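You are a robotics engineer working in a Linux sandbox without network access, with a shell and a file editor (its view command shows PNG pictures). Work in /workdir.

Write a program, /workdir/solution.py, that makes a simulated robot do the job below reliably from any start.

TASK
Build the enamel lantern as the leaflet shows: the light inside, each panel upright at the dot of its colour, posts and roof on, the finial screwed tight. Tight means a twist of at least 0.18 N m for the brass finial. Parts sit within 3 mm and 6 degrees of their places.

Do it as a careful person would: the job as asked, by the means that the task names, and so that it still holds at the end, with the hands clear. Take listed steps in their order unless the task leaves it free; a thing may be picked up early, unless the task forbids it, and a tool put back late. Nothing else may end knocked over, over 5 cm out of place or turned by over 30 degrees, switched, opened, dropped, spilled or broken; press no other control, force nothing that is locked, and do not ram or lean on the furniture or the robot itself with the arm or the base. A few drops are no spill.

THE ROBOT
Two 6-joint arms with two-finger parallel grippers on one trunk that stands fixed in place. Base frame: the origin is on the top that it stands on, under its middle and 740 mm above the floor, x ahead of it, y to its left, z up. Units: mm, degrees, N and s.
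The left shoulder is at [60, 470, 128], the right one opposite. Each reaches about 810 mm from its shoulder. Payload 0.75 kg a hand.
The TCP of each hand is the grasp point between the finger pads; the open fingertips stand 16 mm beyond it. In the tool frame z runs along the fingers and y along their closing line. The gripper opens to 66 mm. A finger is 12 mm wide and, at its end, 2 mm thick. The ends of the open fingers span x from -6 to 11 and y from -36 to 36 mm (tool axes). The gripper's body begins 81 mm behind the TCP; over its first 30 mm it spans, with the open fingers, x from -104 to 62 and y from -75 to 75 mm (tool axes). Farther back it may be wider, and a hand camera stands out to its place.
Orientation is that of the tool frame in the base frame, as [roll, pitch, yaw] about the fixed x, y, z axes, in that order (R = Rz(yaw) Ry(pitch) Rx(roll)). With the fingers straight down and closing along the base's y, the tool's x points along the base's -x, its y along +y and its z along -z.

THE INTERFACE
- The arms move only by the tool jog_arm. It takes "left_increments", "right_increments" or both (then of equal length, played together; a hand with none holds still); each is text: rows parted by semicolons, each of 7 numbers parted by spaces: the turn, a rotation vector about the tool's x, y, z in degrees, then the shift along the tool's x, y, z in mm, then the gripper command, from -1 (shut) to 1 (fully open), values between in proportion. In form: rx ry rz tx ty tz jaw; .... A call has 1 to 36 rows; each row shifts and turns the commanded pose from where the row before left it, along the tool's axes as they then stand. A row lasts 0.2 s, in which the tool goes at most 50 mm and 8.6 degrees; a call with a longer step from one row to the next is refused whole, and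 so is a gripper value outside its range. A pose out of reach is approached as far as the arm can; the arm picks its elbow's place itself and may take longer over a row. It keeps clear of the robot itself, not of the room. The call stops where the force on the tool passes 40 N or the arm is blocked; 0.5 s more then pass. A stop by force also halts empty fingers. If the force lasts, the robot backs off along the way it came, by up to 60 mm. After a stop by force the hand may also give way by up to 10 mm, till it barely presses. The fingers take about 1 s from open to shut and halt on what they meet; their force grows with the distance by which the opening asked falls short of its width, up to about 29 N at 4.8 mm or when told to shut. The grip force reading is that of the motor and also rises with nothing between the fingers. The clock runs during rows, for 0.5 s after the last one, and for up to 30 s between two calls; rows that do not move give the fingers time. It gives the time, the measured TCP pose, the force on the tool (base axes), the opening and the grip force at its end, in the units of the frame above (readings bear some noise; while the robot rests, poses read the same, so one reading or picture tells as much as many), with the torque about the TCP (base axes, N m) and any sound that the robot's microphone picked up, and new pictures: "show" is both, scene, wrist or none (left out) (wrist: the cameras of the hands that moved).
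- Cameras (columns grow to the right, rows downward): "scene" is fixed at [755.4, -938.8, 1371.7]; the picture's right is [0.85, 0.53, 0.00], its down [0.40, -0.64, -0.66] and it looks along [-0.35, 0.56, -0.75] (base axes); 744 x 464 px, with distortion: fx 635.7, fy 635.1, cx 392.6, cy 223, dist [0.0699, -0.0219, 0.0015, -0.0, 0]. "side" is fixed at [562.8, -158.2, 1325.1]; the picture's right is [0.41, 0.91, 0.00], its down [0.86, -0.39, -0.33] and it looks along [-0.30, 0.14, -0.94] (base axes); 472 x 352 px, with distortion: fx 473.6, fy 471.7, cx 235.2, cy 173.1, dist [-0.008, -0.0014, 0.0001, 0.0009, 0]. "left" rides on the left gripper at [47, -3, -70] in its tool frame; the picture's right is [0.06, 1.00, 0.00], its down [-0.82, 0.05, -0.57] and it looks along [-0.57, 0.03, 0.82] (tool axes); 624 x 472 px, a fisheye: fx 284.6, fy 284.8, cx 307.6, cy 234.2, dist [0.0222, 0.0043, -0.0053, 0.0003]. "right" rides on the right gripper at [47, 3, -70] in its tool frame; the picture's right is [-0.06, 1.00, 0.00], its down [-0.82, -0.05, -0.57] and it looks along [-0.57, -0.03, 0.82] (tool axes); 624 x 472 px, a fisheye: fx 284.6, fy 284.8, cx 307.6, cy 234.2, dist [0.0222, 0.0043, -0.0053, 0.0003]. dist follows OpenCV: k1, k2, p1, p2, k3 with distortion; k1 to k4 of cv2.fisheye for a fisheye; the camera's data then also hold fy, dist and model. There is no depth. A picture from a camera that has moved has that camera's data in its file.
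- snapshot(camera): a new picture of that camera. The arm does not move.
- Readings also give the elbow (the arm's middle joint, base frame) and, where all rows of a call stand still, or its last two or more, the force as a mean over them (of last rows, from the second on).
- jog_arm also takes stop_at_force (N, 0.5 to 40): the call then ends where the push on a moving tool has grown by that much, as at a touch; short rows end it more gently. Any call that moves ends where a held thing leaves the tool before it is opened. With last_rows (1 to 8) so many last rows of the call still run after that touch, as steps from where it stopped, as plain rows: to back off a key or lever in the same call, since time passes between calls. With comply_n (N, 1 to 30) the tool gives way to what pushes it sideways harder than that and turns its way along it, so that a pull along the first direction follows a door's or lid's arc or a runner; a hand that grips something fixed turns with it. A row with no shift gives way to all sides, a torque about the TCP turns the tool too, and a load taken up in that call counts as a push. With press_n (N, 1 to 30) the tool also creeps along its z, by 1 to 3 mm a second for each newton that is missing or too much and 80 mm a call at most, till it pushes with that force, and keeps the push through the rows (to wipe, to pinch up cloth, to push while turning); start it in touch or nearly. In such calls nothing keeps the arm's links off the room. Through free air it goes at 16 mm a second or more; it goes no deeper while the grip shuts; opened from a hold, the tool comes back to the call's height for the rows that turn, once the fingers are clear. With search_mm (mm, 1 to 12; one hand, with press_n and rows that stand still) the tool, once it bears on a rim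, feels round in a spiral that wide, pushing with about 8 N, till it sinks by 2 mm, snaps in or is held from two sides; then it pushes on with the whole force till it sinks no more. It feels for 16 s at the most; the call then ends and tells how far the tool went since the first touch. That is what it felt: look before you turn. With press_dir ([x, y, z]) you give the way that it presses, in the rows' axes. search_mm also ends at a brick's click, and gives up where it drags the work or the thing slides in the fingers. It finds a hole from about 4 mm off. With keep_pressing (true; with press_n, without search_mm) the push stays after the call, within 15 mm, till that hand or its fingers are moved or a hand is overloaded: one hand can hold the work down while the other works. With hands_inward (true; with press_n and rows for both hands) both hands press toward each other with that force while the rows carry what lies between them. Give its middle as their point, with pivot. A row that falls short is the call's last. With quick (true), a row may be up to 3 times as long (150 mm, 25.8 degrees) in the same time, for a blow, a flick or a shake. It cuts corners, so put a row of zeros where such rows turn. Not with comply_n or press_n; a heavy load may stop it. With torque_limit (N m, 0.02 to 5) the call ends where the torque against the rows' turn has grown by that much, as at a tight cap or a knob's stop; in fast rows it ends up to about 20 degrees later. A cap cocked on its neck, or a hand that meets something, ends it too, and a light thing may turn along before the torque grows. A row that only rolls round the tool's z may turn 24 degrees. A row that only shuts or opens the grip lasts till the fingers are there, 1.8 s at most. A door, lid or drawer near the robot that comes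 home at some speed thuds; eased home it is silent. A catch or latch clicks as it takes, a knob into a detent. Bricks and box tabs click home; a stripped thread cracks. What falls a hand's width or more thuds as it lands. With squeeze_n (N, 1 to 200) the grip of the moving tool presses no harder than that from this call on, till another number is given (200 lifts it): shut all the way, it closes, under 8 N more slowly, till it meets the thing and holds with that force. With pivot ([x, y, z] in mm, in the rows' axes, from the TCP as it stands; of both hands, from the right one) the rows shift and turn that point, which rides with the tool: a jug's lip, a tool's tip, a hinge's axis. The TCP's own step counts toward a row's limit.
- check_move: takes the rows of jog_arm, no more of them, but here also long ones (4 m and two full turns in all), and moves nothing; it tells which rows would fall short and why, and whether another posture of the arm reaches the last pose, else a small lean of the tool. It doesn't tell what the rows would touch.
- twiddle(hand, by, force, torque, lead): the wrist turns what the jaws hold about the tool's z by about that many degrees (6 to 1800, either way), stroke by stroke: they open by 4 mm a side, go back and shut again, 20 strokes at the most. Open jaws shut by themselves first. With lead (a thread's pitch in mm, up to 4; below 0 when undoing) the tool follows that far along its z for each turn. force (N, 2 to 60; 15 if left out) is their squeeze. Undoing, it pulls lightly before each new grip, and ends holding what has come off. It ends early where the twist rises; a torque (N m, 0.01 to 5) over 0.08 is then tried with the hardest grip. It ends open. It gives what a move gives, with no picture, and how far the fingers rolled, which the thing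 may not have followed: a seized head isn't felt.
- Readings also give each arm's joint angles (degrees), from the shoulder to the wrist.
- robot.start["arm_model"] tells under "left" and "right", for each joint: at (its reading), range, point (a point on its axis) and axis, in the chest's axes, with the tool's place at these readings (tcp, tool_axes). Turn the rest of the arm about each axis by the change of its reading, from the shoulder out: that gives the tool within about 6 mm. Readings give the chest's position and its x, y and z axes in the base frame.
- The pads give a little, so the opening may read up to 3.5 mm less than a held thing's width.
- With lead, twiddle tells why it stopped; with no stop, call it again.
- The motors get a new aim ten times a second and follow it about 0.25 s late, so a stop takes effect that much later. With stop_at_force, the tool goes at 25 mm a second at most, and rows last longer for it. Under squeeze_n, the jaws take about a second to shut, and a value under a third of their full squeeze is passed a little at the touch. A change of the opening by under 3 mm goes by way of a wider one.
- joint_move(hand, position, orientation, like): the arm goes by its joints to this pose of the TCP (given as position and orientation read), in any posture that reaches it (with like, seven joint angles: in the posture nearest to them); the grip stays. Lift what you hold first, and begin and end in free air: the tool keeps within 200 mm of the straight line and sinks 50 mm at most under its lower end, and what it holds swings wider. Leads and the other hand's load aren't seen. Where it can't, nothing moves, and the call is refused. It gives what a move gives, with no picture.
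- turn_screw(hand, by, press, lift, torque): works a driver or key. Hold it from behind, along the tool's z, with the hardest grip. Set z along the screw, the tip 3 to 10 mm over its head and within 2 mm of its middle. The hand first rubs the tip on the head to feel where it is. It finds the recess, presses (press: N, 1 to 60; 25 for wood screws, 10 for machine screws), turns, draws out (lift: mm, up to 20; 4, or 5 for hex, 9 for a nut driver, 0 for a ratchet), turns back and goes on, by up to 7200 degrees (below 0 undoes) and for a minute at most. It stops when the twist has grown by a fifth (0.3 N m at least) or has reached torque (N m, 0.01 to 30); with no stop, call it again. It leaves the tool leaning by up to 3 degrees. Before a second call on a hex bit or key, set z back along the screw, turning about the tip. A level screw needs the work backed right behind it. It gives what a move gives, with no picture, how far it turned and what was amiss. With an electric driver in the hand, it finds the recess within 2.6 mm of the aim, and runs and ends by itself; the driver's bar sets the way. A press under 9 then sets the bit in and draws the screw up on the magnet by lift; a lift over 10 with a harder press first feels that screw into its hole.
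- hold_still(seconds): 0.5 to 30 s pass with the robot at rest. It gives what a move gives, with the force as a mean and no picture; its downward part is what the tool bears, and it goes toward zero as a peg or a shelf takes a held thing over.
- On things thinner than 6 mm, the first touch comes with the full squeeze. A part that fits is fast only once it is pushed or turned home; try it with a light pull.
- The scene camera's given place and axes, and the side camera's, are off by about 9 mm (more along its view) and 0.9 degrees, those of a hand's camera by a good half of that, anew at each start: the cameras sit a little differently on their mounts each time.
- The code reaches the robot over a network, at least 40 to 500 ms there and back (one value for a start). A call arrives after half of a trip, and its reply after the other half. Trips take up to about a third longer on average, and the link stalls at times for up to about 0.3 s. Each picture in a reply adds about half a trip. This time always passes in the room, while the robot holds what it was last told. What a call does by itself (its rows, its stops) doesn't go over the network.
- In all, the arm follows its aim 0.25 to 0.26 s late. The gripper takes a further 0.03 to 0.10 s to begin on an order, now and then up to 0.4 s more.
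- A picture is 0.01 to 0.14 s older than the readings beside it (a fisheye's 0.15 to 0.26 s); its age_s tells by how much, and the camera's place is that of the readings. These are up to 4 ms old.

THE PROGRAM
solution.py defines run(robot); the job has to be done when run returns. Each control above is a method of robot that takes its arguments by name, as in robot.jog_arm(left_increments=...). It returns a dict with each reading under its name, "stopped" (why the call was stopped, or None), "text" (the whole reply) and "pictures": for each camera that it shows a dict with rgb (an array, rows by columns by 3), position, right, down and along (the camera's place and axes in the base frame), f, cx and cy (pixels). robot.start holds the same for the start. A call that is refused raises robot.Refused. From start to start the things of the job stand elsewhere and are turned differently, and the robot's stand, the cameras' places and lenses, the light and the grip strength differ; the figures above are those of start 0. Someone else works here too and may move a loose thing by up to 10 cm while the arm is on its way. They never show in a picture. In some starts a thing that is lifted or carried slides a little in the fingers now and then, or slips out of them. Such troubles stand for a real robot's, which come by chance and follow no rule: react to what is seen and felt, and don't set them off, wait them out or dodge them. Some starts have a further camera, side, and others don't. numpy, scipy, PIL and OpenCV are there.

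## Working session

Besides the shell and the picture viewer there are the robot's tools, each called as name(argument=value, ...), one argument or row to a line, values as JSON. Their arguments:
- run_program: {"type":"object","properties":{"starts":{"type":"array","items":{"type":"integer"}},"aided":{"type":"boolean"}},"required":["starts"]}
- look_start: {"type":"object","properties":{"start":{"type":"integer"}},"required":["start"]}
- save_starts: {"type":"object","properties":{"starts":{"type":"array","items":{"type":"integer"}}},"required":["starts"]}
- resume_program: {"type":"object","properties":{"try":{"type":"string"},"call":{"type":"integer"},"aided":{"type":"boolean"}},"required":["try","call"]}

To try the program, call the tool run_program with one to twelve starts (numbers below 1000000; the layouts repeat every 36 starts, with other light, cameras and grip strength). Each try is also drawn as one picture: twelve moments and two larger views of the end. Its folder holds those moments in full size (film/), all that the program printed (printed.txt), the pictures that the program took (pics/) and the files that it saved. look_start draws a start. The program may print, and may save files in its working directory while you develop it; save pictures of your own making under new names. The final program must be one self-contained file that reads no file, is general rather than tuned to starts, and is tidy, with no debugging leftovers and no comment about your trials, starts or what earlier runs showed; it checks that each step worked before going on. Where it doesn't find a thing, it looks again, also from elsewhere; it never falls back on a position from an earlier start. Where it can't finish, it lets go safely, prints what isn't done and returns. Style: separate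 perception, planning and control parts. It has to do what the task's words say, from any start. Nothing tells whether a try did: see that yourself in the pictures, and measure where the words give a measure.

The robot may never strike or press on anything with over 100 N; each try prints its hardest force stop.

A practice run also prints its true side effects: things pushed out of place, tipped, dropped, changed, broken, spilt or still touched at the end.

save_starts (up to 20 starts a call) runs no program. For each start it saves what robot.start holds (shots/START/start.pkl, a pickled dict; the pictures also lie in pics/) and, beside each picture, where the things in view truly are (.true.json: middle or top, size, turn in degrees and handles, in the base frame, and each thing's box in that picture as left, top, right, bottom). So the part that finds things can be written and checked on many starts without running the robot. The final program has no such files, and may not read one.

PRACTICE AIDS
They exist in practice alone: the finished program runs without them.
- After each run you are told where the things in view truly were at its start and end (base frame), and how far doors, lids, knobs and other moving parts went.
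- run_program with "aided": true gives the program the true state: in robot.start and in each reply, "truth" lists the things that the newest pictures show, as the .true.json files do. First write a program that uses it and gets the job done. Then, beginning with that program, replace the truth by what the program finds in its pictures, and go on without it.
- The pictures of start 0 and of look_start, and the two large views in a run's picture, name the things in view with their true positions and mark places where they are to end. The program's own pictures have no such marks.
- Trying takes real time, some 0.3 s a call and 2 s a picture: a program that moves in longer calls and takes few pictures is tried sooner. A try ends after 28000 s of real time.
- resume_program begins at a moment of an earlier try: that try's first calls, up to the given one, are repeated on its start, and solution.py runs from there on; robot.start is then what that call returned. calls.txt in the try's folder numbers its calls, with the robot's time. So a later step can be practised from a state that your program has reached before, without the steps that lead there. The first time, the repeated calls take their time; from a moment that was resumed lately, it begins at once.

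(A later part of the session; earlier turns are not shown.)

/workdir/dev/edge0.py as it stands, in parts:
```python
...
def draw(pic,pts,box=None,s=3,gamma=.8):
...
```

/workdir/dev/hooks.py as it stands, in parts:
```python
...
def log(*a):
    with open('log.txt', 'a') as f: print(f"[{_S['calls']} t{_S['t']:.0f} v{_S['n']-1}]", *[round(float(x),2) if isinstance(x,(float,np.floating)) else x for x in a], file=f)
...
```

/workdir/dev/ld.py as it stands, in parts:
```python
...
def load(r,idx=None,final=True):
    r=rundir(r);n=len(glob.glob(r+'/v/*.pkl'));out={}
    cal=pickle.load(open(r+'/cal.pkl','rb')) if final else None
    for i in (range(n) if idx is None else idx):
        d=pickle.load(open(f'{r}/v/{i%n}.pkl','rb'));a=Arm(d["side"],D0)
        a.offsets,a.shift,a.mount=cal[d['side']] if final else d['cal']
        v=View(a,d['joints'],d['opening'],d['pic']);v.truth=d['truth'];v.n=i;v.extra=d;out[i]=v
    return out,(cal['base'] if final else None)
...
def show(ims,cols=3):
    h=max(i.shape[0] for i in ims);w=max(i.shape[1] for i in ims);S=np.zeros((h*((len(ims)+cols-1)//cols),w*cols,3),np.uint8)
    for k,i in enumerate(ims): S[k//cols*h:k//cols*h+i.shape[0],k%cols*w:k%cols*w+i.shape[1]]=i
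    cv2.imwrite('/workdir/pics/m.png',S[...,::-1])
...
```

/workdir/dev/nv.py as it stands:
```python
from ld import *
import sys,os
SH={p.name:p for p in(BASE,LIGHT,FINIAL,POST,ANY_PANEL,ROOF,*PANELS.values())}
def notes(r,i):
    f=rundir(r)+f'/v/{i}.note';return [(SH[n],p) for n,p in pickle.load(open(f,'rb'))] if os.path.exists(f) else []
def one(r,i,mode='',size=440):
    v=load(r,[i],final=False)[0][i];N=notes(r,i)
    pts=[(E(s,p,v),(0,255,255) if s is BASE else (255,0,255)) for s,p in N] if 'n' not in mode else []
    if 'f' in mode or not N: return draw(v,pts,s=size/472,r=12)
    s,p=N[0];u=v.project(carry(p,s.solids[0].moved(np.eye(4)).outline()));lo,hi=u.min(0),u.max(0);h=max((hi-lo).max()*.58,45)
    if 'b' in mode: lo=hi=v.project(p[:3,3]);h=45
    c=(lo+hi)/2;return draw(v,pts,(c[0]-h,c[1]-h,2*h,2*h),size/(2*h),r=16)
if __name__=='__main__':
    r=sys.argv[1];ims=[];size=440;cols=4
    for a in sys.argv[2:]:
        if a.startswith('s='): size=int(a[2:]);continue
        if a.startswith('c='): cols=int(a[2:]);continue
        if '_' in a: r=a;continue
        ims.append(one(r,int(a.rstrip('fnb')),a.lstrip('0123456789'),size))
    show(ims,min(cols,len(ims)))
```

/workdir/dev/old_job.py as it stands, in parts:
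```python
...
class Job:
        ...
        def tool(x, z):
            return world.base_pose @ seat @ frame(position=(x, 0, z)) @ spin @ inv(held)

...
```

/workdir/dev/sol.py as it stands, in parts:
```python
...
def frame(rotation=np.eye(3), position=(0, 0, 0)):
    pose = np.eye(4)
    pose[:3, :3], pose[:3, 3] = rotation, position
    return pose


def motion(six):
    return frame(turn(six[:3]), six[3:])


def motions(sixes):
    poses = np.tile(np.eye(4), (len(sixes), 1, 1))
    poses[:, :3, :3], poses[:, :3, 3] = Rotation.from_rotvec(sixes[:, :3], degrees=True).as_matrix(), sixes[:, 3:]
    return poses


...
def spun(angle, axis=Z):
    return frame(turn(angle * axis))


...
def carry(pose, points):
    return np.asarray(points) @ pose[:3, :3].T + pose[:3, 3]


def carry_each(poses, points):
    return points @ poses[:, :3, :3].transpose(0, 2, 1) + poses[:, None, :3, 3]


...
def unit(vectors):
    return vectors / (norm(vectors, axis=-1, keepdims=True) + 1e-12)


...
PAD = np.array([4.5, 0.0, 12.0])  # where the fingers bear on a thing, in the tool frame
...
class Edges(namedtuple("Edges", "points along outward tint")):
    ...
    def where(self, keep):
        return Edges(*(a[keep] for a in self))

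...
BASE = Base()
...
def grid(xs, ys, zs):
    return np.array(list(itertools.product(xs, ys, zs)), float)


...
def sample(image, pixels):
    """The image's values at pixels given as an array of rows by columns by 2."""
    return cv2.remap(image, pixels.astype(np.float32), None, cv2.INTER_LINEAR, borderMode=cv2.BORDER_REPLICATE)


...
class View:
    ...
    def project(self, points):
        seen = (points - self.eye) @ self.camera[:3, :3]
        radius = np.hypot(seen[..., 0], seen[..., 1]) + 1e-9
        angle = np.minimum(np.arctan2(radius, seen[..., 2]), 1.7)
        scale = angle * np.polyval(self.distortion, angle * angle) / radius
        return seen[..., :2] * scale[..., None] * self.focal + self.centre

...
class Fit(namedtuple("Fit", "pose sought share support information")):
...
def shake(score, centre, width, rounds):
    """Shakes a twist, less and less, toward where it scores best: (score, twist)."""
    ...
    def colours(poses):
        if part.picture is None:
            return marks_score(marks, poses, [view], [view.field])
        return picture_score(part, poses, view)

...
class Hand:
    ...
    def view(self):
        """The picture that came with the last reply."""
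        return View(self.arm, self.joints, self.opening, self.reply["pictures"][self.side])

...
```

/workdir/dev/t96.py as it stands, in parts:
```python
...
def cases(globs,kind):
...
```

```bash
cd /workdir/dev; python3 t96.py panel | tail -42 | cut -c1-200; head -c 1500 x1.py x2.py x3.py x4.py x5.py x6.py
```

```text
/031_start77 106 yellow 10 [ 0.32 -0.05 -0.38] [ 2.52 -0.38  9.35] tries 1 [0.84, 0.81] [0.85, 0.84]
036_start115 84 blue 45 [ 0.04  0.1  -0.31] [-4.1   1.15  4.67] tries 4 [0.25, 0.76] [0.19, 0.79]
036_start115 101 teal 45 [ 0.22  0.13 -0.05] [-3.99  1.22  4.57] tries 5 [0.28, 0.78] [0.21, 0.74]
036_start122 84 teal 8 [ 2.74 -0.39  1.14] [-2.88  0.28 -0.99] tries 1 [0.5, 0.59] [0.51, 0.59]
036_start125 53 teal 8 [0.11 0.   0.12] [2.6  0.08 0.55] tries 1 [0.75, 0.64] [0.65, 0.71]
037_start135 57 teal 8 [-0.68  0.29 -0.2 ] [3.27 2.15 0.73] tries 1 [0.66, 0.78] [0.63, 0.64]
037_start137 69 teal 8 [2.81 0.37 1.29] [-2.9  -0.05 -0.5 ] tries 1 [0.59, 0.78] [0.57, 0.62]
038_start144 59 teal 8 [ 0.34 -0.35  0.52] [ 6.95 -2.27  2.32] tries 2 [0.63, 0.79] [0.43, 0.45]
038_start145 68 blue 8 [ 2.56 -0.89  1.18] [-2.67  1.21 -0.47] tries 1 [0.62, 0.78] [0.73, 0.78]
038_start148 52 teal 8 [0.03 0.03 0.12] [3.9  1.98 0.61] tries 1 [0.59, 0.72] [0.51, 0.69]
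038_start153 38 yellow 20 [-0.2  -0.17 -0.1 ] [-3.01 -0.91  1.11] tries 8 [0.68, 0.96] [0.43, 0.93]
('blue', 0) 24 lift->way0 [0.67 0.14 0.05] [0.69 0.11 0.46] way0->hover [-0.3  -0.06 -0.12] [0.49 0.1  0.21] retry 3.0 runs 2.8
('blue', 8) 50 lift->way0 [0.47 0.   1.03] [1.12 0.37 1.24] way0->hover [0.03 0.1  0.25] [0.74 0.33 0.9 ] retry 0.0 runs 3.3
('blue', 10) 10 lift->way0 [ 0.67 -0.04  0.12] [0.58 0.12 0.89] way0->hover [-0.21 -0.06  0.39] [0.65 0.23 1.15] retry 0.0 runs 3.0
('blue', 15) 6 lift->way0 [ 0.67 -0.03  0.44] [0.99 0.61 0.36] way0->hover [ 0.55 -0.37  0.24] [0.94 0.46 0.28] retry 0.0 runs 3.8
('blue', 45) 1 lift->way0 [ 0.04  0.1  -0.31] [0. 0. 0.] way0->hover [-4.1   1.15  4.67] [0. 0. 0.] retry 1.0 runs 2.0
('teal', 0) 16 lift->way0 [0.13 0.05 0.2 ] [0.24 0.18 0.85] way0->hover [-0.07  0.   -0.02] [0.18 0.08 0.13] retry 1.0 runs 2.1
('teal', 8) 41 lift->way0 [ 0.31 -0.01  0.27] [0.83 0.3  0.55] way0->hover [0.15 0.08 0.24] [1.63 0.63 1.04] retry 5.0 runs 3.3
('teal', 10) 31 lift->way0 [ 0.38 -0.01 -0.23] [0.41 0.09 0.19] way0->hover [-0.11 -0.01 -0.05] [0.42 0.08 0.06] retry 1.0 runs 2.3
('teal', 15) 1 lift->way0 [0.83 0.29 0.53] [0. 0. 0.] way0->hover [-0.29  0.09 -0.32] [0. 0. 0.] retry 0.0 runs 3.0
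('teal', 20) 1 lift->way0 [11.12 -0.35  4.36] [0. 0. 0.] way0->hover [1.41 0.15 0.58] [0. 0. 0.] retry 0.0 runs 5.0
('teal', 45) 1 lift->way0 [ 0.22  0.13 -0.05] [0. 0. 0.] way0->hover [-3.99  1.22  4.57] [0. 0. 0.] retry 1.0 runs 4.0
('teal', 55) 2 lift->way0 [0.02 0.07 0.17] [0.3  0.06 0.23] way0->hover [ 0.28  0.01 -0.3 ] [0.06 0.02 0.01] retry 2.0 runs 4.0
('yellow', 0) 17 lift->way0 [0.09 0.08 0.42] [0.57 0.29 1.66] way0->hover [ 0.07 -0.01  0.33] [0.64 0.27 1.41] retry 0.0 runs 2.7
('yellow', 8) 24 lift->way0 [-0.41  0.09  0.95] [0.5  0.23 1.94] way0->hover [0.14 0.06 0.67] [0.59 0.28 1.67] retry 1.0 runs 2.7
('yellow', 10) 42 lift->way0 [ 0.56  0.04 -0.13] [0.9  0.13 1.12] way0->hover [ 0.01 -0.03  0.41] [0.76 0.26 1.76] retry 1.0 runs 2.8
('yellow', 15) 4 lift->way0 [-0.38  0.25 -0.57] [0.14 0.2  0.21] way0->hover [ 0.02 -0.1   0.12] [0.11 0.18 0.35] retry 0.0 runs 2.2
('yellow', 20) 4 lift->way0 [1.98 0.48 2.03] [3.   0.98 3.79] way0->hover [-1.38 -0.24  0.53] [1.05 0.46 0.34] retry 1.0 runs 2.5
('yellow', 25) 1 lift->way0 [-3.05  0.93  2.11] [0. 0. 0.] way0->hover [0.04 0.04 0.36] [0. 0. 0.] retry 1.0 runs 5.0
==> x1.py <==
def run(robot):
    t0=_tm.time()
    job=Job(_Spy(robot));e=job.calibrate();save_cal(job)
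    log('cal',e,twist(job.base_pose),_tm.time()-t0)
    for h in job.hands.values(): log(h.arm.offsets,h.arm.shift,twist(h.arm.mount))
    L,R=job.hands['left'],job.hands['right']
    TR=robot.start['truth']
    for h,target in((L,(150,265,50)),(R,(180,-250,50))):
        ro=job.router(h);o=look_options(ro,np.array(target,float),320,leans=(-20,0,20),rolls=(-20,0,20))
        o.sort(key=lambda q:abs(q-h.joints).max())
        ps=spread_out(o,[(h.arm.pose(q)@h.arm.mount)[:3,3] for q in o],4)
        for q in tour(h.joints,ps):
            v=h.travel(ro,q,look=True);log('over',h.side,v.eye,h.joints-q);TR=TR+h.reply['truth']
        job.park(h)
    def pos(n): return [np.array(t['centre'],float) for t in TR if n in t['name']]
    room=[TABLE,*FIXTURES,*[s.moved(job.base_pose) for s in job.base.solids],Solid.box((20,-320,0),(230,-150,128)),Solid.box((20,175,0),(120,335,120)),Solid.box((100,120,0),(380,400,58)),Solid.box((220,-400,0),(370,-70,52))]
    for h,target,d,n in((R,pos('finial')[0],150,3),(R,pos('light')[0],160,4),(R,max(pos('panel'),key=lambda p:p[0]+p[1]*.1)+[0,0,10],190,3),(L,np.array([95,255,60.]),190,3),(L,pos('roof')[0],200,4)):
        if h is L and d==190: job.park(R)
        ro=Router(h.arm,room,66);o=look_options(ro,target,d,leans=(-45,-25,0,20),rolls=(-30,0,30))
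        o.sort(key=lambda q:(h.arm.pose(q)@h.arm.mount)[2,3])
        ps=spread_out(o,[(h.arm.pose(q)@h.arm.mou
==> x2.py <==
def resumed(job):
    w, L, R = job.world, job.hands['left'], job.hands['right']; f = job.fitters['left']
    q = L.arm.joints(frame(tool_rotation(90, 80), (380, 130, 300)))
    L.travel(f.router(), q)
    centre = carry(L.pose @ f.held, 10*Z)
    router = job.fitters['right'].router()
    router.solids = w.obstacles(f.thing) + [Solid.cylinder(100, -10, 200).moved(L.pose @ f.held)]
    opts = look_options(router, centre, 200, leans=(40, 60, 80, 100, 120), rolls=(-20, 0, 20))
    log(len(opts))
    opts.sort(key=lambda q: -unit(centre-(R.arm.pose(q)@R.arm.mount)[:3,3])@(L.pose@f.held)[:3,2])
    for q in spread_out(opts, [(R.arm.pose(q) @ R.arm.mount)[:3, 3] for q in opts], 5):
        v = R.travel(router, q, look=True); note('u', v, ROOF, L.pose @ f.held)

==> x3.py <==
def straighten(f, thing):
    hand, w = f.hand, f.world
    hand.asked_opening = 42
    router = Router(hand.arm, w.obstacles(thing), 42)
    opts = [(c + 0.1 * k, h) for k, g in enumerate(grips(105, (0, 10, -10, 20, -20, 30, -30))) for c, h in ranked_holds(router, thing.part, way_down(thing.pose), spun(90) @ g, 3)]
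    hold = min(opts, key=lambda o: o[0])[1]
    view = hand.arrive(f.router(), way_down(thing.pose @ hold)[0])
    f.see_base(view)
    hand.run_in(way_down(thing.pose @ hold), look=True)
    log('at', twist(inv(thing.pose) @ hand.pose @ inv(hold)))
    hand.set_opening(8)
    hand.play([hand.aim], look=True); log('closed', hand.opening)
    hand.set_opening(24)
    hand.slide([shifted(hand.pose, RUN_UP * Z)], 5, look=True)
def resumed(job):
    w, L, R = job.world, job.hands['left'], job.hands['right']; f = job.fitters['right']
    for thing in w.fitted():
        if isinstance(thing.part, Panel):
            log('PANEL', bearing(thing.pose[:3, 3] - w.base_pose[:3, 3]) % 360)
            straighten(f, thing)
    R.robot.hold_still(seconds=25)
    R.play([R.aim], look=True)
    job.surveyor.park(R)
    mark(job)
    job.build()
    L.play([L.aim], look=True)

==> x4.py <==
def resumed(job):
    w, L = job.world, job.hands['left']; f = job.fitters['left']
    job.install(w.loose(FINIAL), frame(position=(ROOF.SEAT + ROOF.height) * Z))
    th = f.thing; s = L.arm.sign
    def rep(k, v=None):
        log(k, (inv(w.base_pose) @ L.pose)[:3, 3], round(L.joints[5]), L.opening, L.reply['left_force'], L.reply['left_ft_torque'], L.reply.get('heard'), *([(*t['centre'], t['yaw'], t['tilt']) for t in L.reply['truth'] if 'finial' in t['name'] or 'base' in t['name']] if v else ''))
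    def see(v):
        g = inv(v.tool) @ th.pose if f.thing is None else f.held
        t = track(FINIAL, v.tool @ g, v, (0.2, 0.2, 0.2, 1.5, 1.5, 1), v.tool @ frame(position=PAD)); note('x', v, FINIAL, t.pose)
        th.pose = t.pose; h = inv(v.tool) @ t.pose
        log('     see', h[:3, 3], t.outline, (inv(w.base_pose) @ t.pose)[:3, 3])
        return h
    for k in range(12):
        try:
            v = L.roll(160 - s * L.aim[5], 8, f.held[:3, 3], 1.0, touching=True, look=True, torque_limit=0.2); rep('on', v); f.held = see(v)
        except Trouble as e:
            rep('stop'); mark(job); break
        L.set_opening(46); f.thing = None
        v = L.roll(-160 - s * L.aim[5], 20, look=True); rep('back', v)
        for j in range(4):
            h = see(v)
            if norm((h[:3, 3] - (2.5, 0, 20)) / (1.5, 1.2, 1.5)) < 1: break
            goal = levelled(L.pose @ spun(180, X)) @ spun(180, X); goal[:3, 3] = th.pose[:3, 3] - goal[:3, :3] @ (2.5, 0, 20)
            v = L.run_
==> x5.py <==
def resumed(job):
    w, L = job.world, job.hands['left']; f = job.fitters['left']
    th = f.thing; s = L.arm.sign
    def rep(k, v=None):
        log(k, (inv(w.base_pose) @ L.pose)[:3, 3], round(L.joints[5]), L.opening, L.reply['left_grasp_force'], L.reply.get('left_mean force'), L.reply['left_ft_torque'], L.reply.get('heard'), *([(*t['centre'], t['yaw']) for t in L.reply['truth'] if any(n in t['name'] for n in ('finial', 'base', 'roof'))] if v else ''))
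    def see(v):
        t = track(FINIAL, th.pose, v, (0.2, 0.2, 0.2, 2, 2, 1), v.tool @ frame(position=PAD)); note('x', v, FINIAL, t.pose)
        th.pose = t.pose; h = inv(v.tool) @ t.pose
        log('     see', h[:3, 3], t.outline, (inv(w.base_pose) @ t.pose)[:3, 3])
        return h
    def regrip():
        L.set_opening(46); f.thing = None
        v = L.roll(-160 - s * L.aim[5], 20, look=True); rep('back', v)
        for j in range(4):
            h = see(v)
            if norm((h[:3, 3] - (3.5, 0, 20)) / (1.2, 1.0, 1.5)) < 1: break
            goal = levelled(L.pose @ spun(180, X)) @ spun(180, X); goal[:3, 3] = th.pose[:3, 3] - goal[:3, :3] @ (3.5, 0, 20)
            v = L.run_in([shifted(goal, 12 * Z), goal], look=True)
        L.set_opening(0); f.thing = th; f.held = h; h[1, 3] = 0
    regrip()
    for k in range(14):
        v = L.roll(8, 2, f.held[:3, 3], touching=True, look=True); rep('more', v); f.held = see(v)
        if abs(L.reply['left_ft_torque'][2]) > 0.6 or abs(f.held[0, 3] - 4) > 3.5: break
    regrip(
==> x6.py <==
def resumed(job):
    finial, = job.world.fitted(Finial); hand = job.surveyor.hand
    S = Screwer(job.surveyor, finial)
    def yaw():
        T = _S['truth']; T = T['things'] if isinstance(T, dict) else T
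        return [t['yaw'] for t in T if 'finial' in t['name'] or 'base' in t['name']], [t['centre'][:2] for t in T if 'finial' in t['name']]
    def trial(tag, angle, pace, lim, about):
        w = hand.wrist
        try: hand.roll(angle, pace, about, torque_limit=lim); log('X', tag, pace, lim, 'no stop', hand.twisting, hand.opening, yaw() if _S['truth'] else '')
        except Stop as e: log('X', tag, pace, lim, 'STOP after', hand.wrist - w, hand.twisting, hand.opening, str(e)[44:70], yaw() if _S['truth'] else '')
    for pace, lim in [(2, .02), (8, .02), (8, .05), (20, .05), (20, .1), (20, .16)]:
        hand.roll(S.first - hand.wrist, 20)
        trial('air', 50, pace, lim, np.zeros(3))
    for z in (20, 18.5):
        FINIAL.grips[0] = frame(tool_rotation(0), (2.5, 0, z))
        for pace, lim in [(2, .16), (2, .2), (8, .2), (8, .26), (17, .2), (17, .26), (17, .32)]:
            try: about = S.regrip()
            except Trouble as e: log('X', e); continue
            trial(f'z{z}', 66, pace, lim, about)
    S.regrip(); log('X', yaw()); hand.set_opening(50); hand.rise(40)
```

```bash
cd /workdir/dev; cat > t97.py <<'E'
from nv import *
import sys
def crop(r,i,size=400):
    v=load(r,[i],final=False)[0][i];N=notes(r,i)
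    d=v.extra
    return v,N
ims=[]
from t96 import cases
for run,v0 in (('036_start122',84),('037_start137',69),('038_start144',59),('038_start148',52)):
    c=[c for c in cases([run],'panel') if c['steps'][1]['v']==v0][0]
    for s in c['steps'][:4]:
        v=load(run,[s['v']],final=False)[0][s['v']]
        # rebuild the hold from the log: position only, lean from pad
        foot=s['held'];z=unit(PAD-foot*[1,1,1]+0*X);
        u=v.project(carry(v.tool,foot+[0,0,-20]));h=50
        ims.append(draw(v,[(carry(v.tool,[foot+[dx,dy,0] for dy in(-23,-20,0,20,23) for dx in (3,)]),(255,0,255))],(u[0]-h,u[1]-h+5,2*h,1.5*h),4.2,label=f"{run[-3:]} {s['v']} {foot[0]:.1f} {foot[2]:.1f}",r=20))
show(ims,4)
E
python3 t97.py
```

```text
(no output)
```

View /workdir/pics/m.png

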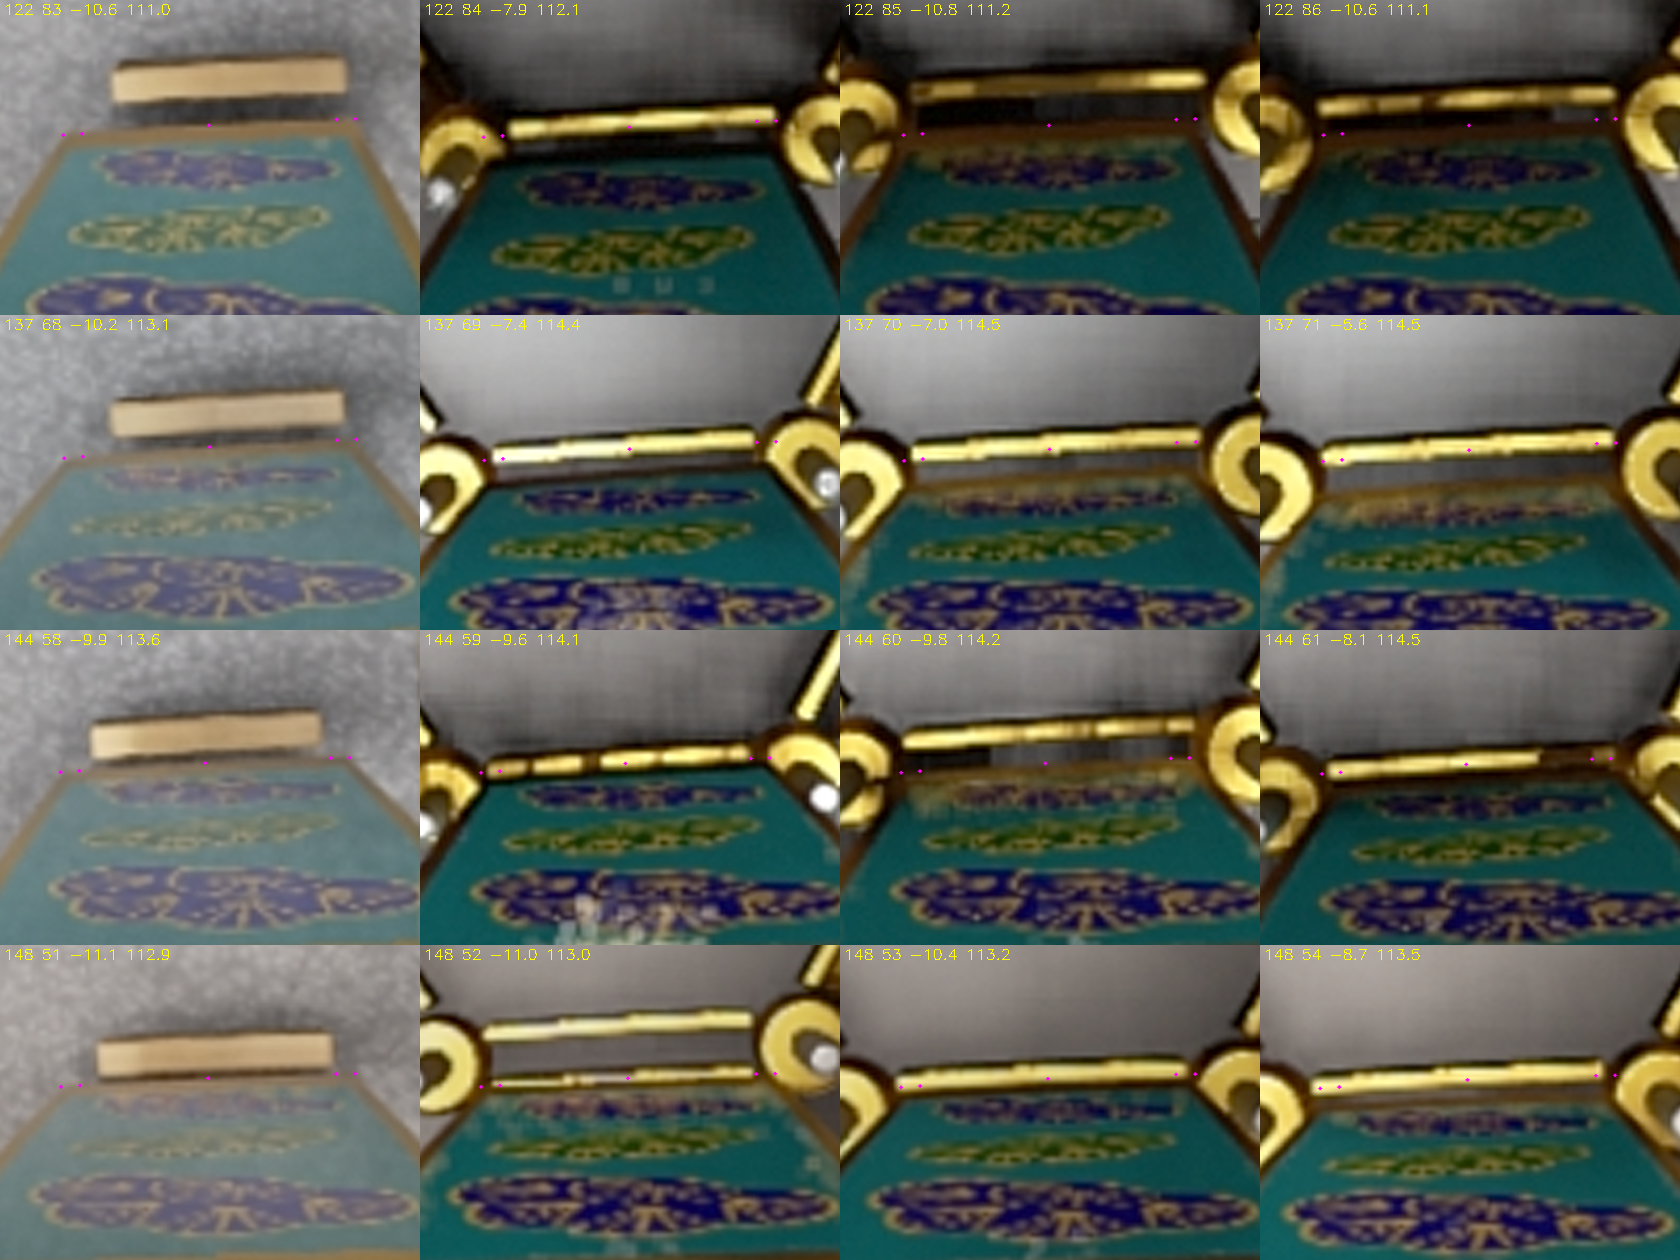

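```bash
cd /workdir/dev; cat > t98.py <<'E'
from nv import *
import sys,collections
from t96 import cases
cv2.setNumThreads(1)
PAINT=grid([3.15],np.linspace(-18,18,19),np.linspace(9,100,70))
S1,S2=float(sys.argv[2]) if len(sys.argv)>2 else 0.8,float(sys.argv[3]) if len(sys.argv)>3 else 3
def detail(view):
    if 'detail' not in view.colours:
        sh=np.log(view.rgb+20)
        view.colours['detail']=np.tanh(6*(cv2.GaussianBlur(sh,(0,0),S1)-cv2.GaussianBlur(sh,(0,0),S2)))
    return view.colours['detail']
def face(poses,view):
    behind=((view.eye-poses[:,:3,3])*poses[:,:3,0]).sum(1)<0
    faces=np.where(behind[:,None,None],poses@spun(180),poses)
    a=sample(detail(view),view.project(carry_each(faces,PAINT))).reshape(len(poses),-1)
    return unit(a)
def follow(imprint,guess,view,spread,pivot):
    inner=inv(pivot)@guess;spread=np.array(spread,float)
    def score(tr): return face(pivot@motions(tr)@inner,view)@imprint-0.01*((tr/spread)**2).sum(1)-0.02*np.log1p(((5*tr/(spread+3))**2).sum(1))
    trials=np.vstack([np.zeros(6),np.random.default_rng(0).normal(0,spread,(600,6))*np.linspace(0,1,600)[:,None]])
    s,t=shake(score,trials[score(trials).argmax()],np.minimum(spread,0.7),5)
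    return s,pivot@motion(t)@inner
if __name__=='__main__':
  out=[]
  for c in cases(sys.argv[1].split(','),'panel'):
    run=c['run'];S=c['steps'];v=load(run,[S[0]['v']],final=False)[0][S[0]['v']];N=notes(run,v.n)
    if not N or N[0][0] is BASE: continue
    pose=N[0][1];held=inv(v.tool)@pose;imp=face(pose[None],v)[0];row=[];t0=time.time()
    for s in S[1:]:
        w=load(run,[s['v']],final=False)[0][s['v']]
        sc,p=follow(imp,w.tool@held,w,(0.4,5,0.4,1.5,0.3,4),w.tool@frame(position=PAD));held=inv(w.tool)@p
        row.append((s['v'],sc,held[:3,3]-S[0]['held'],s['held']-S[0]['held'],'tried' in s,'home' in s,s['seen']))
    out.append((run,c['name'],c['lean'],row))
  pickle.dump(out,open(sys.argv[4] if len(sys.argv)>4 else 't98.pkl','wb'))
E
(timeout 560 python3 t98.py '038*' 0.8 3 t98a.pkl &  timeout 560 python3 t98.py '037*' 0.8 3 t98b.pkl; wait)
cat > t99.py <<'E'
import pickle,sys,numpy as np,collections
np.set_printoptions(precision=2,suppress=True,linewidth=200)
O=sum((pickle.load(open(f,'rb')) for f in sys.argv[1:]),[])
G=collections.defaultdict(list)
for run,name,lean,row in O:
    k=[i for i,r in enumerate(row) if r[4]]
    if not k: continue
    pre=row[:k[0]+1];a=np.array([r[2] for r in pre]);b=np.array([r[3] for r in pre]);sc=np.array([r[1] for r in row])
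    l=round(lean);l=0 if l<4 else 8 if l<9.5 else 10 if l<13 else 20
    G[(name,l)].append(np.r_[a[-1,0]-a[0,0],b[-1,0]-b[0,0],a[0,0],b[0,0],sc.min(),sc.mean()])
    if abs(a[:,0]-b[:,0]).max()>1.8 or abs(a[:,2]-b[:,2]).max()>2 or sc.min()<0.3:
        print(run[-12:],row[0][0],name,l,'sc',sc,'\n   new x',np.array([r[2][0] for r in row]).round(1),'z',np.array([r[2][2] for r in row]).round(1),'\n   old x',np.array([r[3][0] for r in row]).round(1),'z',np.array([r[3][2] for r in row]).round(1),'tried',k)
for k in sorted(G):
    a=np.array(G[k]);print(k,len(a),'drift new/old',a[:,:2].std(0),'way0 new/old',a[:,2:4].mean(0),a[:,2:4].std(0),'score',a[:,4].min().round(2),a[:,5].mean().round(2))
E
python3 t99.py t98a.pkl t98b.pkl
```

```text
038_start144 38 yellow 8 sc [0.81 0.76 0.81 0.63] 
   new x [-0.  -0.4 -0.2  0.3] z [1.4 1.5 1.7 2. ] 
   old x [-0.8 -1.  -0.8  0.9] z [4.9 5.  5.1 5.2] tried [2]
038_start144 45 blue 8 sc [0.56 0.79 0.71 0.86 0.74] 
   new x [7.5 4.9 5.  5.1 5.1] z [1.3 2.5 2.6 2.7 2.7] 
   old x [4.5 4.5 5.2 4.4 4.7] z [3.8 4.2 4.9 4.3 4.3] tried [3]
038_start144 59 teal 8 sc [0.56 0.67 0.63 0.78 0.7  0.51 0.37 0.58 0.55 0.43 0.31 0.36] 
   new x [-0.8 -0.5 -0.5 -0.2 -0.5 -0.6 -3.4 -2.9 -3.  -3.2 -3.1 -3.2] z [0.2 0.4 0.6 0.7 0.8 0.9 0.6 2.  2.5 2.6 2.7 2.9] 
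   old x [ 0.3  0.2  1.8  2.8  4.9  7.3 -0.6  0.4  3.2  4.9  7.2  9. ] z [0.5 0.6 0.9 1.  1.4 2.8 0.6 5.9 6.3 6.5 6.8 6.1] tried [5, 10]
038_start144 74 blue 8 sc [0.79 0.82 0.77 0.81 0.8  0.76] 
   new x [ 0.1 -0.1 -0.5  0.  -0.3 -0.5] z [-0.2 -0.1  0.1  0.   0.   0.2] 
   old x [1.3 3.2 0.6 1.7 0.7 0.7] z [2.6 3.1 2.5 2.8 2.5 2.6] tried [4]
038_start145 44 blue 20 sc [0.67 0.68 0.65 0.58 0.58 0.52 0.53] 
   new x [-0.1 -0.2 -0.2 -0.3 -0.2 -0.5  3.1] z [-0.3 -0.3 -0.5 -0.4 -0.4 -0.4 -1. ] 
   old x [2.6 1.3 1.2 2.8 0.5 1.4 1.1] z [0.9 0.6 0.5 0.9 0.3 0.6 0.5] tried [5]
038_start145 68 blue 8 sc [0.84 0.91 0.8 ] 
   new x [-0.2  0.1 -0.9] z [ 0.  -0.1 -0.1] 
   old x [ 2.6 -0.1  0.8] z [1.2 0.7 1. ] tried [1]
038_start146 60 teal 8 sc [0.59 0.68 0.47 0.71 0.59] 
   new x [-0.7 -0.3 -0.3 -0.  -0.4] z [-0.1 -0.   1.4  1.7  2. ] 
   old x [ 1.5  0.  -0.1 -0.5 -0.3] z [0.6 0.1 3.1 3.  3.1] tried [3]
038_start146 68 blue 8 sc [0.68 0.82 0.82 0.84 0.72] 
   new x [-0.5 -0.1 -0.2 -0.1 -1.2] z [-0.1 -0.2 -0.  -0.1  0.1] 
   old x [ 1.6 -0.2  1.2 -0.2 -0.4] z [0.8 0.4 0.8 0.4 0.4] tried [3]
038_start148 52 teal 8 sc [0.59 0.48 0.67 0.67 0.62 0.68 0.66] 
   new x [-1.  -0.9 -0.5 -0.6 -0.7 -0.6 -0.8] z [-0.2 -0.2 -0.2 -0.2 -0.1 -0.  -0.1] 
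   old x [0.  0.7 2.4 4.2 1.9 3.9 1. ] z [0.1 0.3 0.6 0.9 0.4 0.7 0.4] tried [5]
038_start148 62 teal 8 sc [0.64 0.39 0.44 0.61 0.78 0.64 0.77 0.78 0.74 0.66 0.51 0.36 0.76 0.52] 
   new x [-0.8  1.8  3.5 -0.6 -0.4  0.3 -0.3 -0.5 -0.2  0.4 -0.2  3.1 -0.4 -1.5] z [-0.   0.2  0.3  0.6  0.4  0.5  0.4  0.4  0.3  0.2  0.4  1.   1.   0.9] 
   old x [ 0.  -0.3  0.4  1.6  4.3 -0.2  2.3  2.5  5.1  6.   7.3  0.2  0.1  0.1] z [ 0.  -0.1  0.2  0.7  1.5  0.   1.1  1.1  1.6  1.9  2.3  0.3  0.  -0.1] tried [5, 10, 12]
038_start148 79 blue 8 sc [0.65 0.79 0.71 0.79 0.78 0.78 0.74] 
   new x [-0.3 -0.4 -0.4 -0.4 -0.6 -0.4 -0.9] z [0.1 0.2 0.3 0.3 0.4 0.4 0.3] 
   old x [1.9 0.2 1.3 2.6 0.2 1.9 0.6] z [1.4 1.1 1.2 1.5 1.1 1.4 1.2] tried [5]
038_start148 89 yellow 8 sc [0.7  0.66 0.78 0.78 0.51] 
   new x [-0.5  0.1  0.4  0.3 -0.5] z [-0.1  0.7  1.   1.3  1.4] 
   old x [-0.2 -0.9 -0.9 -0.9 -1.1] z [0.3 7.4 7.7 7.4 7.4] tried [3]
038_start149 77 teal 8 sc [0.8  0.57 0.6  0.79 0.8  0.7  0.66] 
   new x [-0.   1.5 -0.4 -0.1 -0.4 -0.3 -1.2] z [ 0.   0.1  0.1  0.   0.1  0.  -0.2] 
   old x [-0.5  0.2  0.6  2.3  0.1  1.2 -0. ] z [-0.3 -0.1  0.1  0.5 -0.1  0.3 -0.2] tried [5]
038_start150 74 blue 8 sc [0.77 0.8  0.83 0.81 0.83 0.82 0.74] 
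   new x [ 0.3 -0.3  0.  -0.4  0.1 -0.2 -0.3] z [-0.1 -0.  -0.1 -0.1 -0.3 -0.3 -0.3] 
   old x [-0.2  0.5  2.1  0.3  2.2  0.1  0.4] z [-0.1  0.4  1.4  0.2  1.2  0.2  0.5] tried [5]
038_start151 60 blue 10 sc [0.65 0.7  0.86 0.82 0.72] 
   new x [0.2 0.  0.3 1.3 1.1] z [-0.2 -0.3 -0.5  0.9  1. ] 
   old x [0.2 1.6 0.9 1.1 1.9] z [-0.2  0.  -0.1  3.6  3.7] tried [3]
038_start151 84 blue 8 sc [0.78 0.65 0.78 0.65 0.63 0.75 0.69] 
   new x [-0.   0.3 -0.3  0.   0.1  0.2 -0.3] z [-0.1  0.   0.3  1.6  1.9  2.1  2.3] 
   old x [ 0.8  0.1  1.8  2.8 -0.3  2.1  0.1] z [0.6 0.5 0.8 6.4 6.  6.3 6. ] tried [5]
038_start152 49 blue 0 sc [0.73 0.8  0.88 0.77] 
   new x [-0.2  0.   0.2 -0.4] z [ 0.1 -0.1 -0.2 -0.1] 
   old x [1.6 0.2 0.1 0.6] z [ 0.5  0.  -0.1  0.1] tried [2]
038_start152 70 blue 8 sc [0.71 0.64 0.78 0.77 0.67] 
   new x [ 0.4  0.2  0.5  0.6 -0.3] z [0.9 1.1 1.  1.1 1.4] 
   old x [-0.1  0.5  0.3  0.5  0.5] z [3.8 4.  4.  4.  4.1] tried [3]
038_start153 38 yellow 20 sc [0.6  0.24 0.2  0.22 0.27 0.16 0.46 0.21 0.11 0.2  0.14 0.62 0.31 0.3  0.42 0.5  0.57 0.54 0.37] 
   new x [ 0.4  0.9  0.5  0.7  0.5  1.  -0.2 -2.4 -2.3 -2.1 -2.5 -2.5 -4.1 -4.  -3.5 -3.4 -3.5 -3.5 -3.6] z [ 0.  -0.  -0.5 -0.2  0.  -0.2  0.3  0.8  0.8  0.9  1.2  1.1  1.7  1.6  1.4  1.5  1.7  1.9  2. ] 
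   old x [-0.2 -3.3 -3.2 -3.3 -3.3 -3.3 -4.  -6.4 -8.1 -5.7 -6.3 -6.2 -7.7 -7.7 -7.  -7.  -7.1 -7.1 -6.8] z [-0.1  1.3  1.   1.   1.2  1.   1.2  2.   2.4  1.7  2.   1.9  2.3  2.4  2.1  2.1  2.2  2.2  2.3] tried [2, 4, 5, 6, 10, 11, 13, 17]
038_start153 60 blue 20 sc [0.55 0.56 0.68 0.76 0.72 0.76 0.6 ] 
   new x [ 1.7  2.1 -0.8 -0.8 -0.8 -0.8 -1.6] z [-0.3 -0.4  0.4  0.5  0.5  0.6  0.7] 
   old x [-0.1  0.1  1.9  0.3  2.1  0.4  0.8] z [0.2 0.2 0.8 0.5 1.  0.5 0.6] tried [5]
038_start153 70 teal 20 sc [0.4  0.48 0.52 0.49 0.34] 
   new x [-0.3 -0.1  0.  -0.   3.3] z [-0.  -0.   0.  -0.   0.8] 
   old x [0.8 2.3 0.4 0.5 0.6] z [0.5 1.4 0.2 0.2 0.3] tried [3]
038_start153 85 blue 8 sc [0.78 0.7  0.75 0.81 0.83 0.85 0.75] 
   new x [ 0.6  0.2  0.2  0.3  0.3  0.1 -0.6] z [1.1 1.2 1.3 1.3 1.5 1.5 1.6] 
   old x [-0.3 -0.1  0.4  0.8  1.4 -0.4  0.4] z [4.  4.2 4.4 4.4 4.5 4.  4.3] tried [5]
038_start155 39 yellow 0 sc [0.83 0.85 0.84 0.8 ] 
   new x [ 0.4  0.3  0.2 -0. ] z [1.  1.4 1.6 1.7] 
   old x [0.3 0.2 0.3 0.6] z [3.2 3.1 3.2 3.4] tried [2]
037_start126 69 blue 8 sc [0.86 0.74 0.88 0.88 0.87 0.8 ] 
   new x [ 0.4  0.   0.1 -0.   0.1 -0.4] z [1.  1.1 1.2 1.3 1.3 1.4] 
   old x [-0.5 -0.3  1.5 -0.3  0.8  0.4] z [3.1 3.3 3.5 3.2 3.5 3.4] tried [4]
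037_start128 74 blue 8 sc [0.61 0.78 0.79 0.7 ] 
   new x [3.2 3.2 3.3 3.2] z [2.4 2.5 2.6 2.8] 
   old x [2.4 2.4 2.5 2.6] z [6.1 6.6 6.5 6.6] tried [2]
037_start132 50 blue 20 sc [0.6  0.52 0.59 0.62 0.6 ] 
   new x [-0.3 -0.9 -0.8 -0.7  0.6] z [-0.4 -0.3 -0.2 -0.   0.6] 
   old x [ 0.7 -0.2  0.8  1.2  3. ] z [ 0.4 -0.1  0.3  0.6  0.9] tried [3]
037_start132 58 teal 20 sc [0.58 0.6  0.62 0.63 0.61 0.6  0.63] 
   new x [-0.2 -0.5 -0.8 -0.8 -0.8 -0.6 -0.4] z [ 0.   0.1 -0.   0.  -0.   0.1  0.2] 
   old x [11.1 13.1 15.  15.5 11.3 12.5 12.5] z [4.4 5.  5.9 6.1 4.3 4.9 4.8] tried [5]
037_start132 76 blue 8 sc [0.75 0.82 0.78 0.83 0.75] 
   new x [-0.  -0.1 -0.4 -0.1  0.6] z [-0.2 -0.3 -0.2 -0.2 -0.1] 
   old x [2.9 2.5 0.8 1.6 2.2] z [1.1 1.1 0.7 1.1 1.1] tried [3]
037_start133 63 teal 8 sc [0.65 0.66 0.77 0.69 0.74 0.6  0.51] 
   new x [-0.5 -0.4 -0.5 -0.2 -0.3 -0.2 -1.3] z [-0.1 -0.1 -0.1 -0.2 -0.2  3.   3.1] 
   old x [ 0.2  1.3 -0.1  1.3  2.4 -0.6 -0. ] z [0.5 0.8 0.4 0.9 1.  6.  6.4] tried [5]
037_start135 57 teal 8 sc [0.65 0.52 0.51 0.7  0.54 0.66 0.65] 
   new x [-0.3  2.7  3.6 -0.3 -0.7 -0.4 -1.1] z [ 0.1  0.3  0.5 -0.1 -0.1 -0.2 -0.4] 
   old x [-0.7  0.3  0.5  0.2  1.4  2.6  0.8] z [-0.2  0.1  0.2  0.2  0.5  0.5  0.3] tried [5]
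037_start137 69 teal 8 sc [0.54 0.69 0.66 0.55 0.68 0.64 0.55] 
   new x [-0.7 -0.7 -0.9 -0.8 -0.6 -1.1 -2.1] z [-0.   0.   0.   0.1  0.1  0.2 -0.2] 
   old x [ 2.8  3.2  4.6 -0.2  2.8 -0.1 -0.3] z [1.3 1.4 1.5 0.7 1.3 0.8 0.9] tried [5]
037_start139 52 teal 8 sc [0.63 0.65 0.73 0.7  0.72 0.48 0.59 0.6  0.46] 
   new x [-0.7 -0.6 -0.5 -0.5 -0.8 -2.4 -0.6 -0.5  2. ] z [-0.1  0.   0.1  0.2  0.1  0.  -0.1 -0.1  0.3] 
   old x [-0.   1.5  0.1  2.1  4.  -0.1  0.   0.  -0. ] z [ 0.1  0.4  0.1  0.6  0.8  0.1 -0.2 -0.2 -0.3] tried [5, 7]
037_start141 56 teal 8 sc [0.69 0.47 0.7  0.7  0.56] 
   new x [-0.5  2.3 -0.5 -0.5 -1.5] z [0.  0.4 0.3 0.2 0. ] 
   old x [-0.2  0.1 -0.  -0.1 -0. ] z [-0.   0.2  0.2  0.1  0.1] tried [3]
037_start142 39 yellow 10 sc [0.82 0.82 0.82 0.82 0.84 0.81] 
   new x [ 0.4  0.3  0.4  0.4  0.3 -0.8] z [ 0.  -0.  -0.1 -0.2 -0.2  0.1] 
   old x [-1.5 -1.6 -1.7  0.5  0.4  0.4] z [-0.2 -0.3 -0.2 -0.3 -0.4 -0.3] tried [4]
037_start142 57 teal 8 sc [0.73 0.64 0.73 0.74 0.73 0.74 0.58] 
   new x [-0.2 -0.5 -0.4 -0.2 -0.4 -0.2 -1.1] z [-0.  -0.  -0.1 -0.2 -0.1 -0.1 -0.4] 
   old x [-0.3  1.2 -0.   2.1  0.1 -0.2  0.5] z [0.1 0.4 0.2 0.6 0.2 0.2 0.4] tried [5]
037_start142 74 blue 8 sc [0.74 0.8  0.76 0.77] 
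   new x [ 0.1  0.2 -0.3 -0.4] z [-0.1 -0.4 -0.5 -0.4] 
   old x [2.3 2.3 2.7 1.9] z [1.  1.2 1.2 1. ] tried [2]
('blue', 0) 12 drift new/old [0.38 0.47] way0 new/old [0.14 0.77] [0.42 0.47] score 0.64 0.79
('blue', 8) 25 drift new/old [0.53 0.84] way0 new/old [0.45 0.75] [1.58 1.31] score 0.56 0.77
('blue', 10) 6 drift new/old [0.39 0.58] way0 new/old [0.2  0.51] [0.07 0.45] score 0.61 0.8
('blue', 20) 4 drift new/old [1.04 0.92] way0 new/old [0.32 0.82] [0.81 1.1 ] score 0.52 0.65
('teal', 0) 7 drift new/old [0.18 0.2 ] way0 new/old [-0.08  0.14] [0.15 0.1 ] score 0.56 0.78
('teal', 8) 22 drift new/old [0.65 1.96] way0 new/old [-0.4   0.12] [0.47 0.73] score 0.31 0.65
('teal', 10) 17 drift new/old [0.12 0.43] way0 new/old [0.03 0.34] [0.08 0.38] score 0.6 0.83
('teal', 20) 2 drift new/old [0.41 0.85] way0 new/old [-0.25  5.97] [0.09 5.15] score 0.34 0.53
('yellow', 0) 10 drift new/old [0.18 0.82] way0 new/old [0.01 0.  ] [0.25 0.63] score 0.62 0.82
('yellow', 8) 13 drift new/old [0.3  0.55] way0 new/old [-0.5  -0.32] [0.29 0.5 ] score 0.41 0.75
('yellow', 10) 20 drift new/old [0.37 0.64] way0 new/old [0.56 0.69] [1.1  1.14] score 0.75 0.88
('yellow', 20) 4 drift new/old [0.32 1.29] way0 new/old [1.68 1.59] [3.26 3.21] score 0.11 0.57
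```

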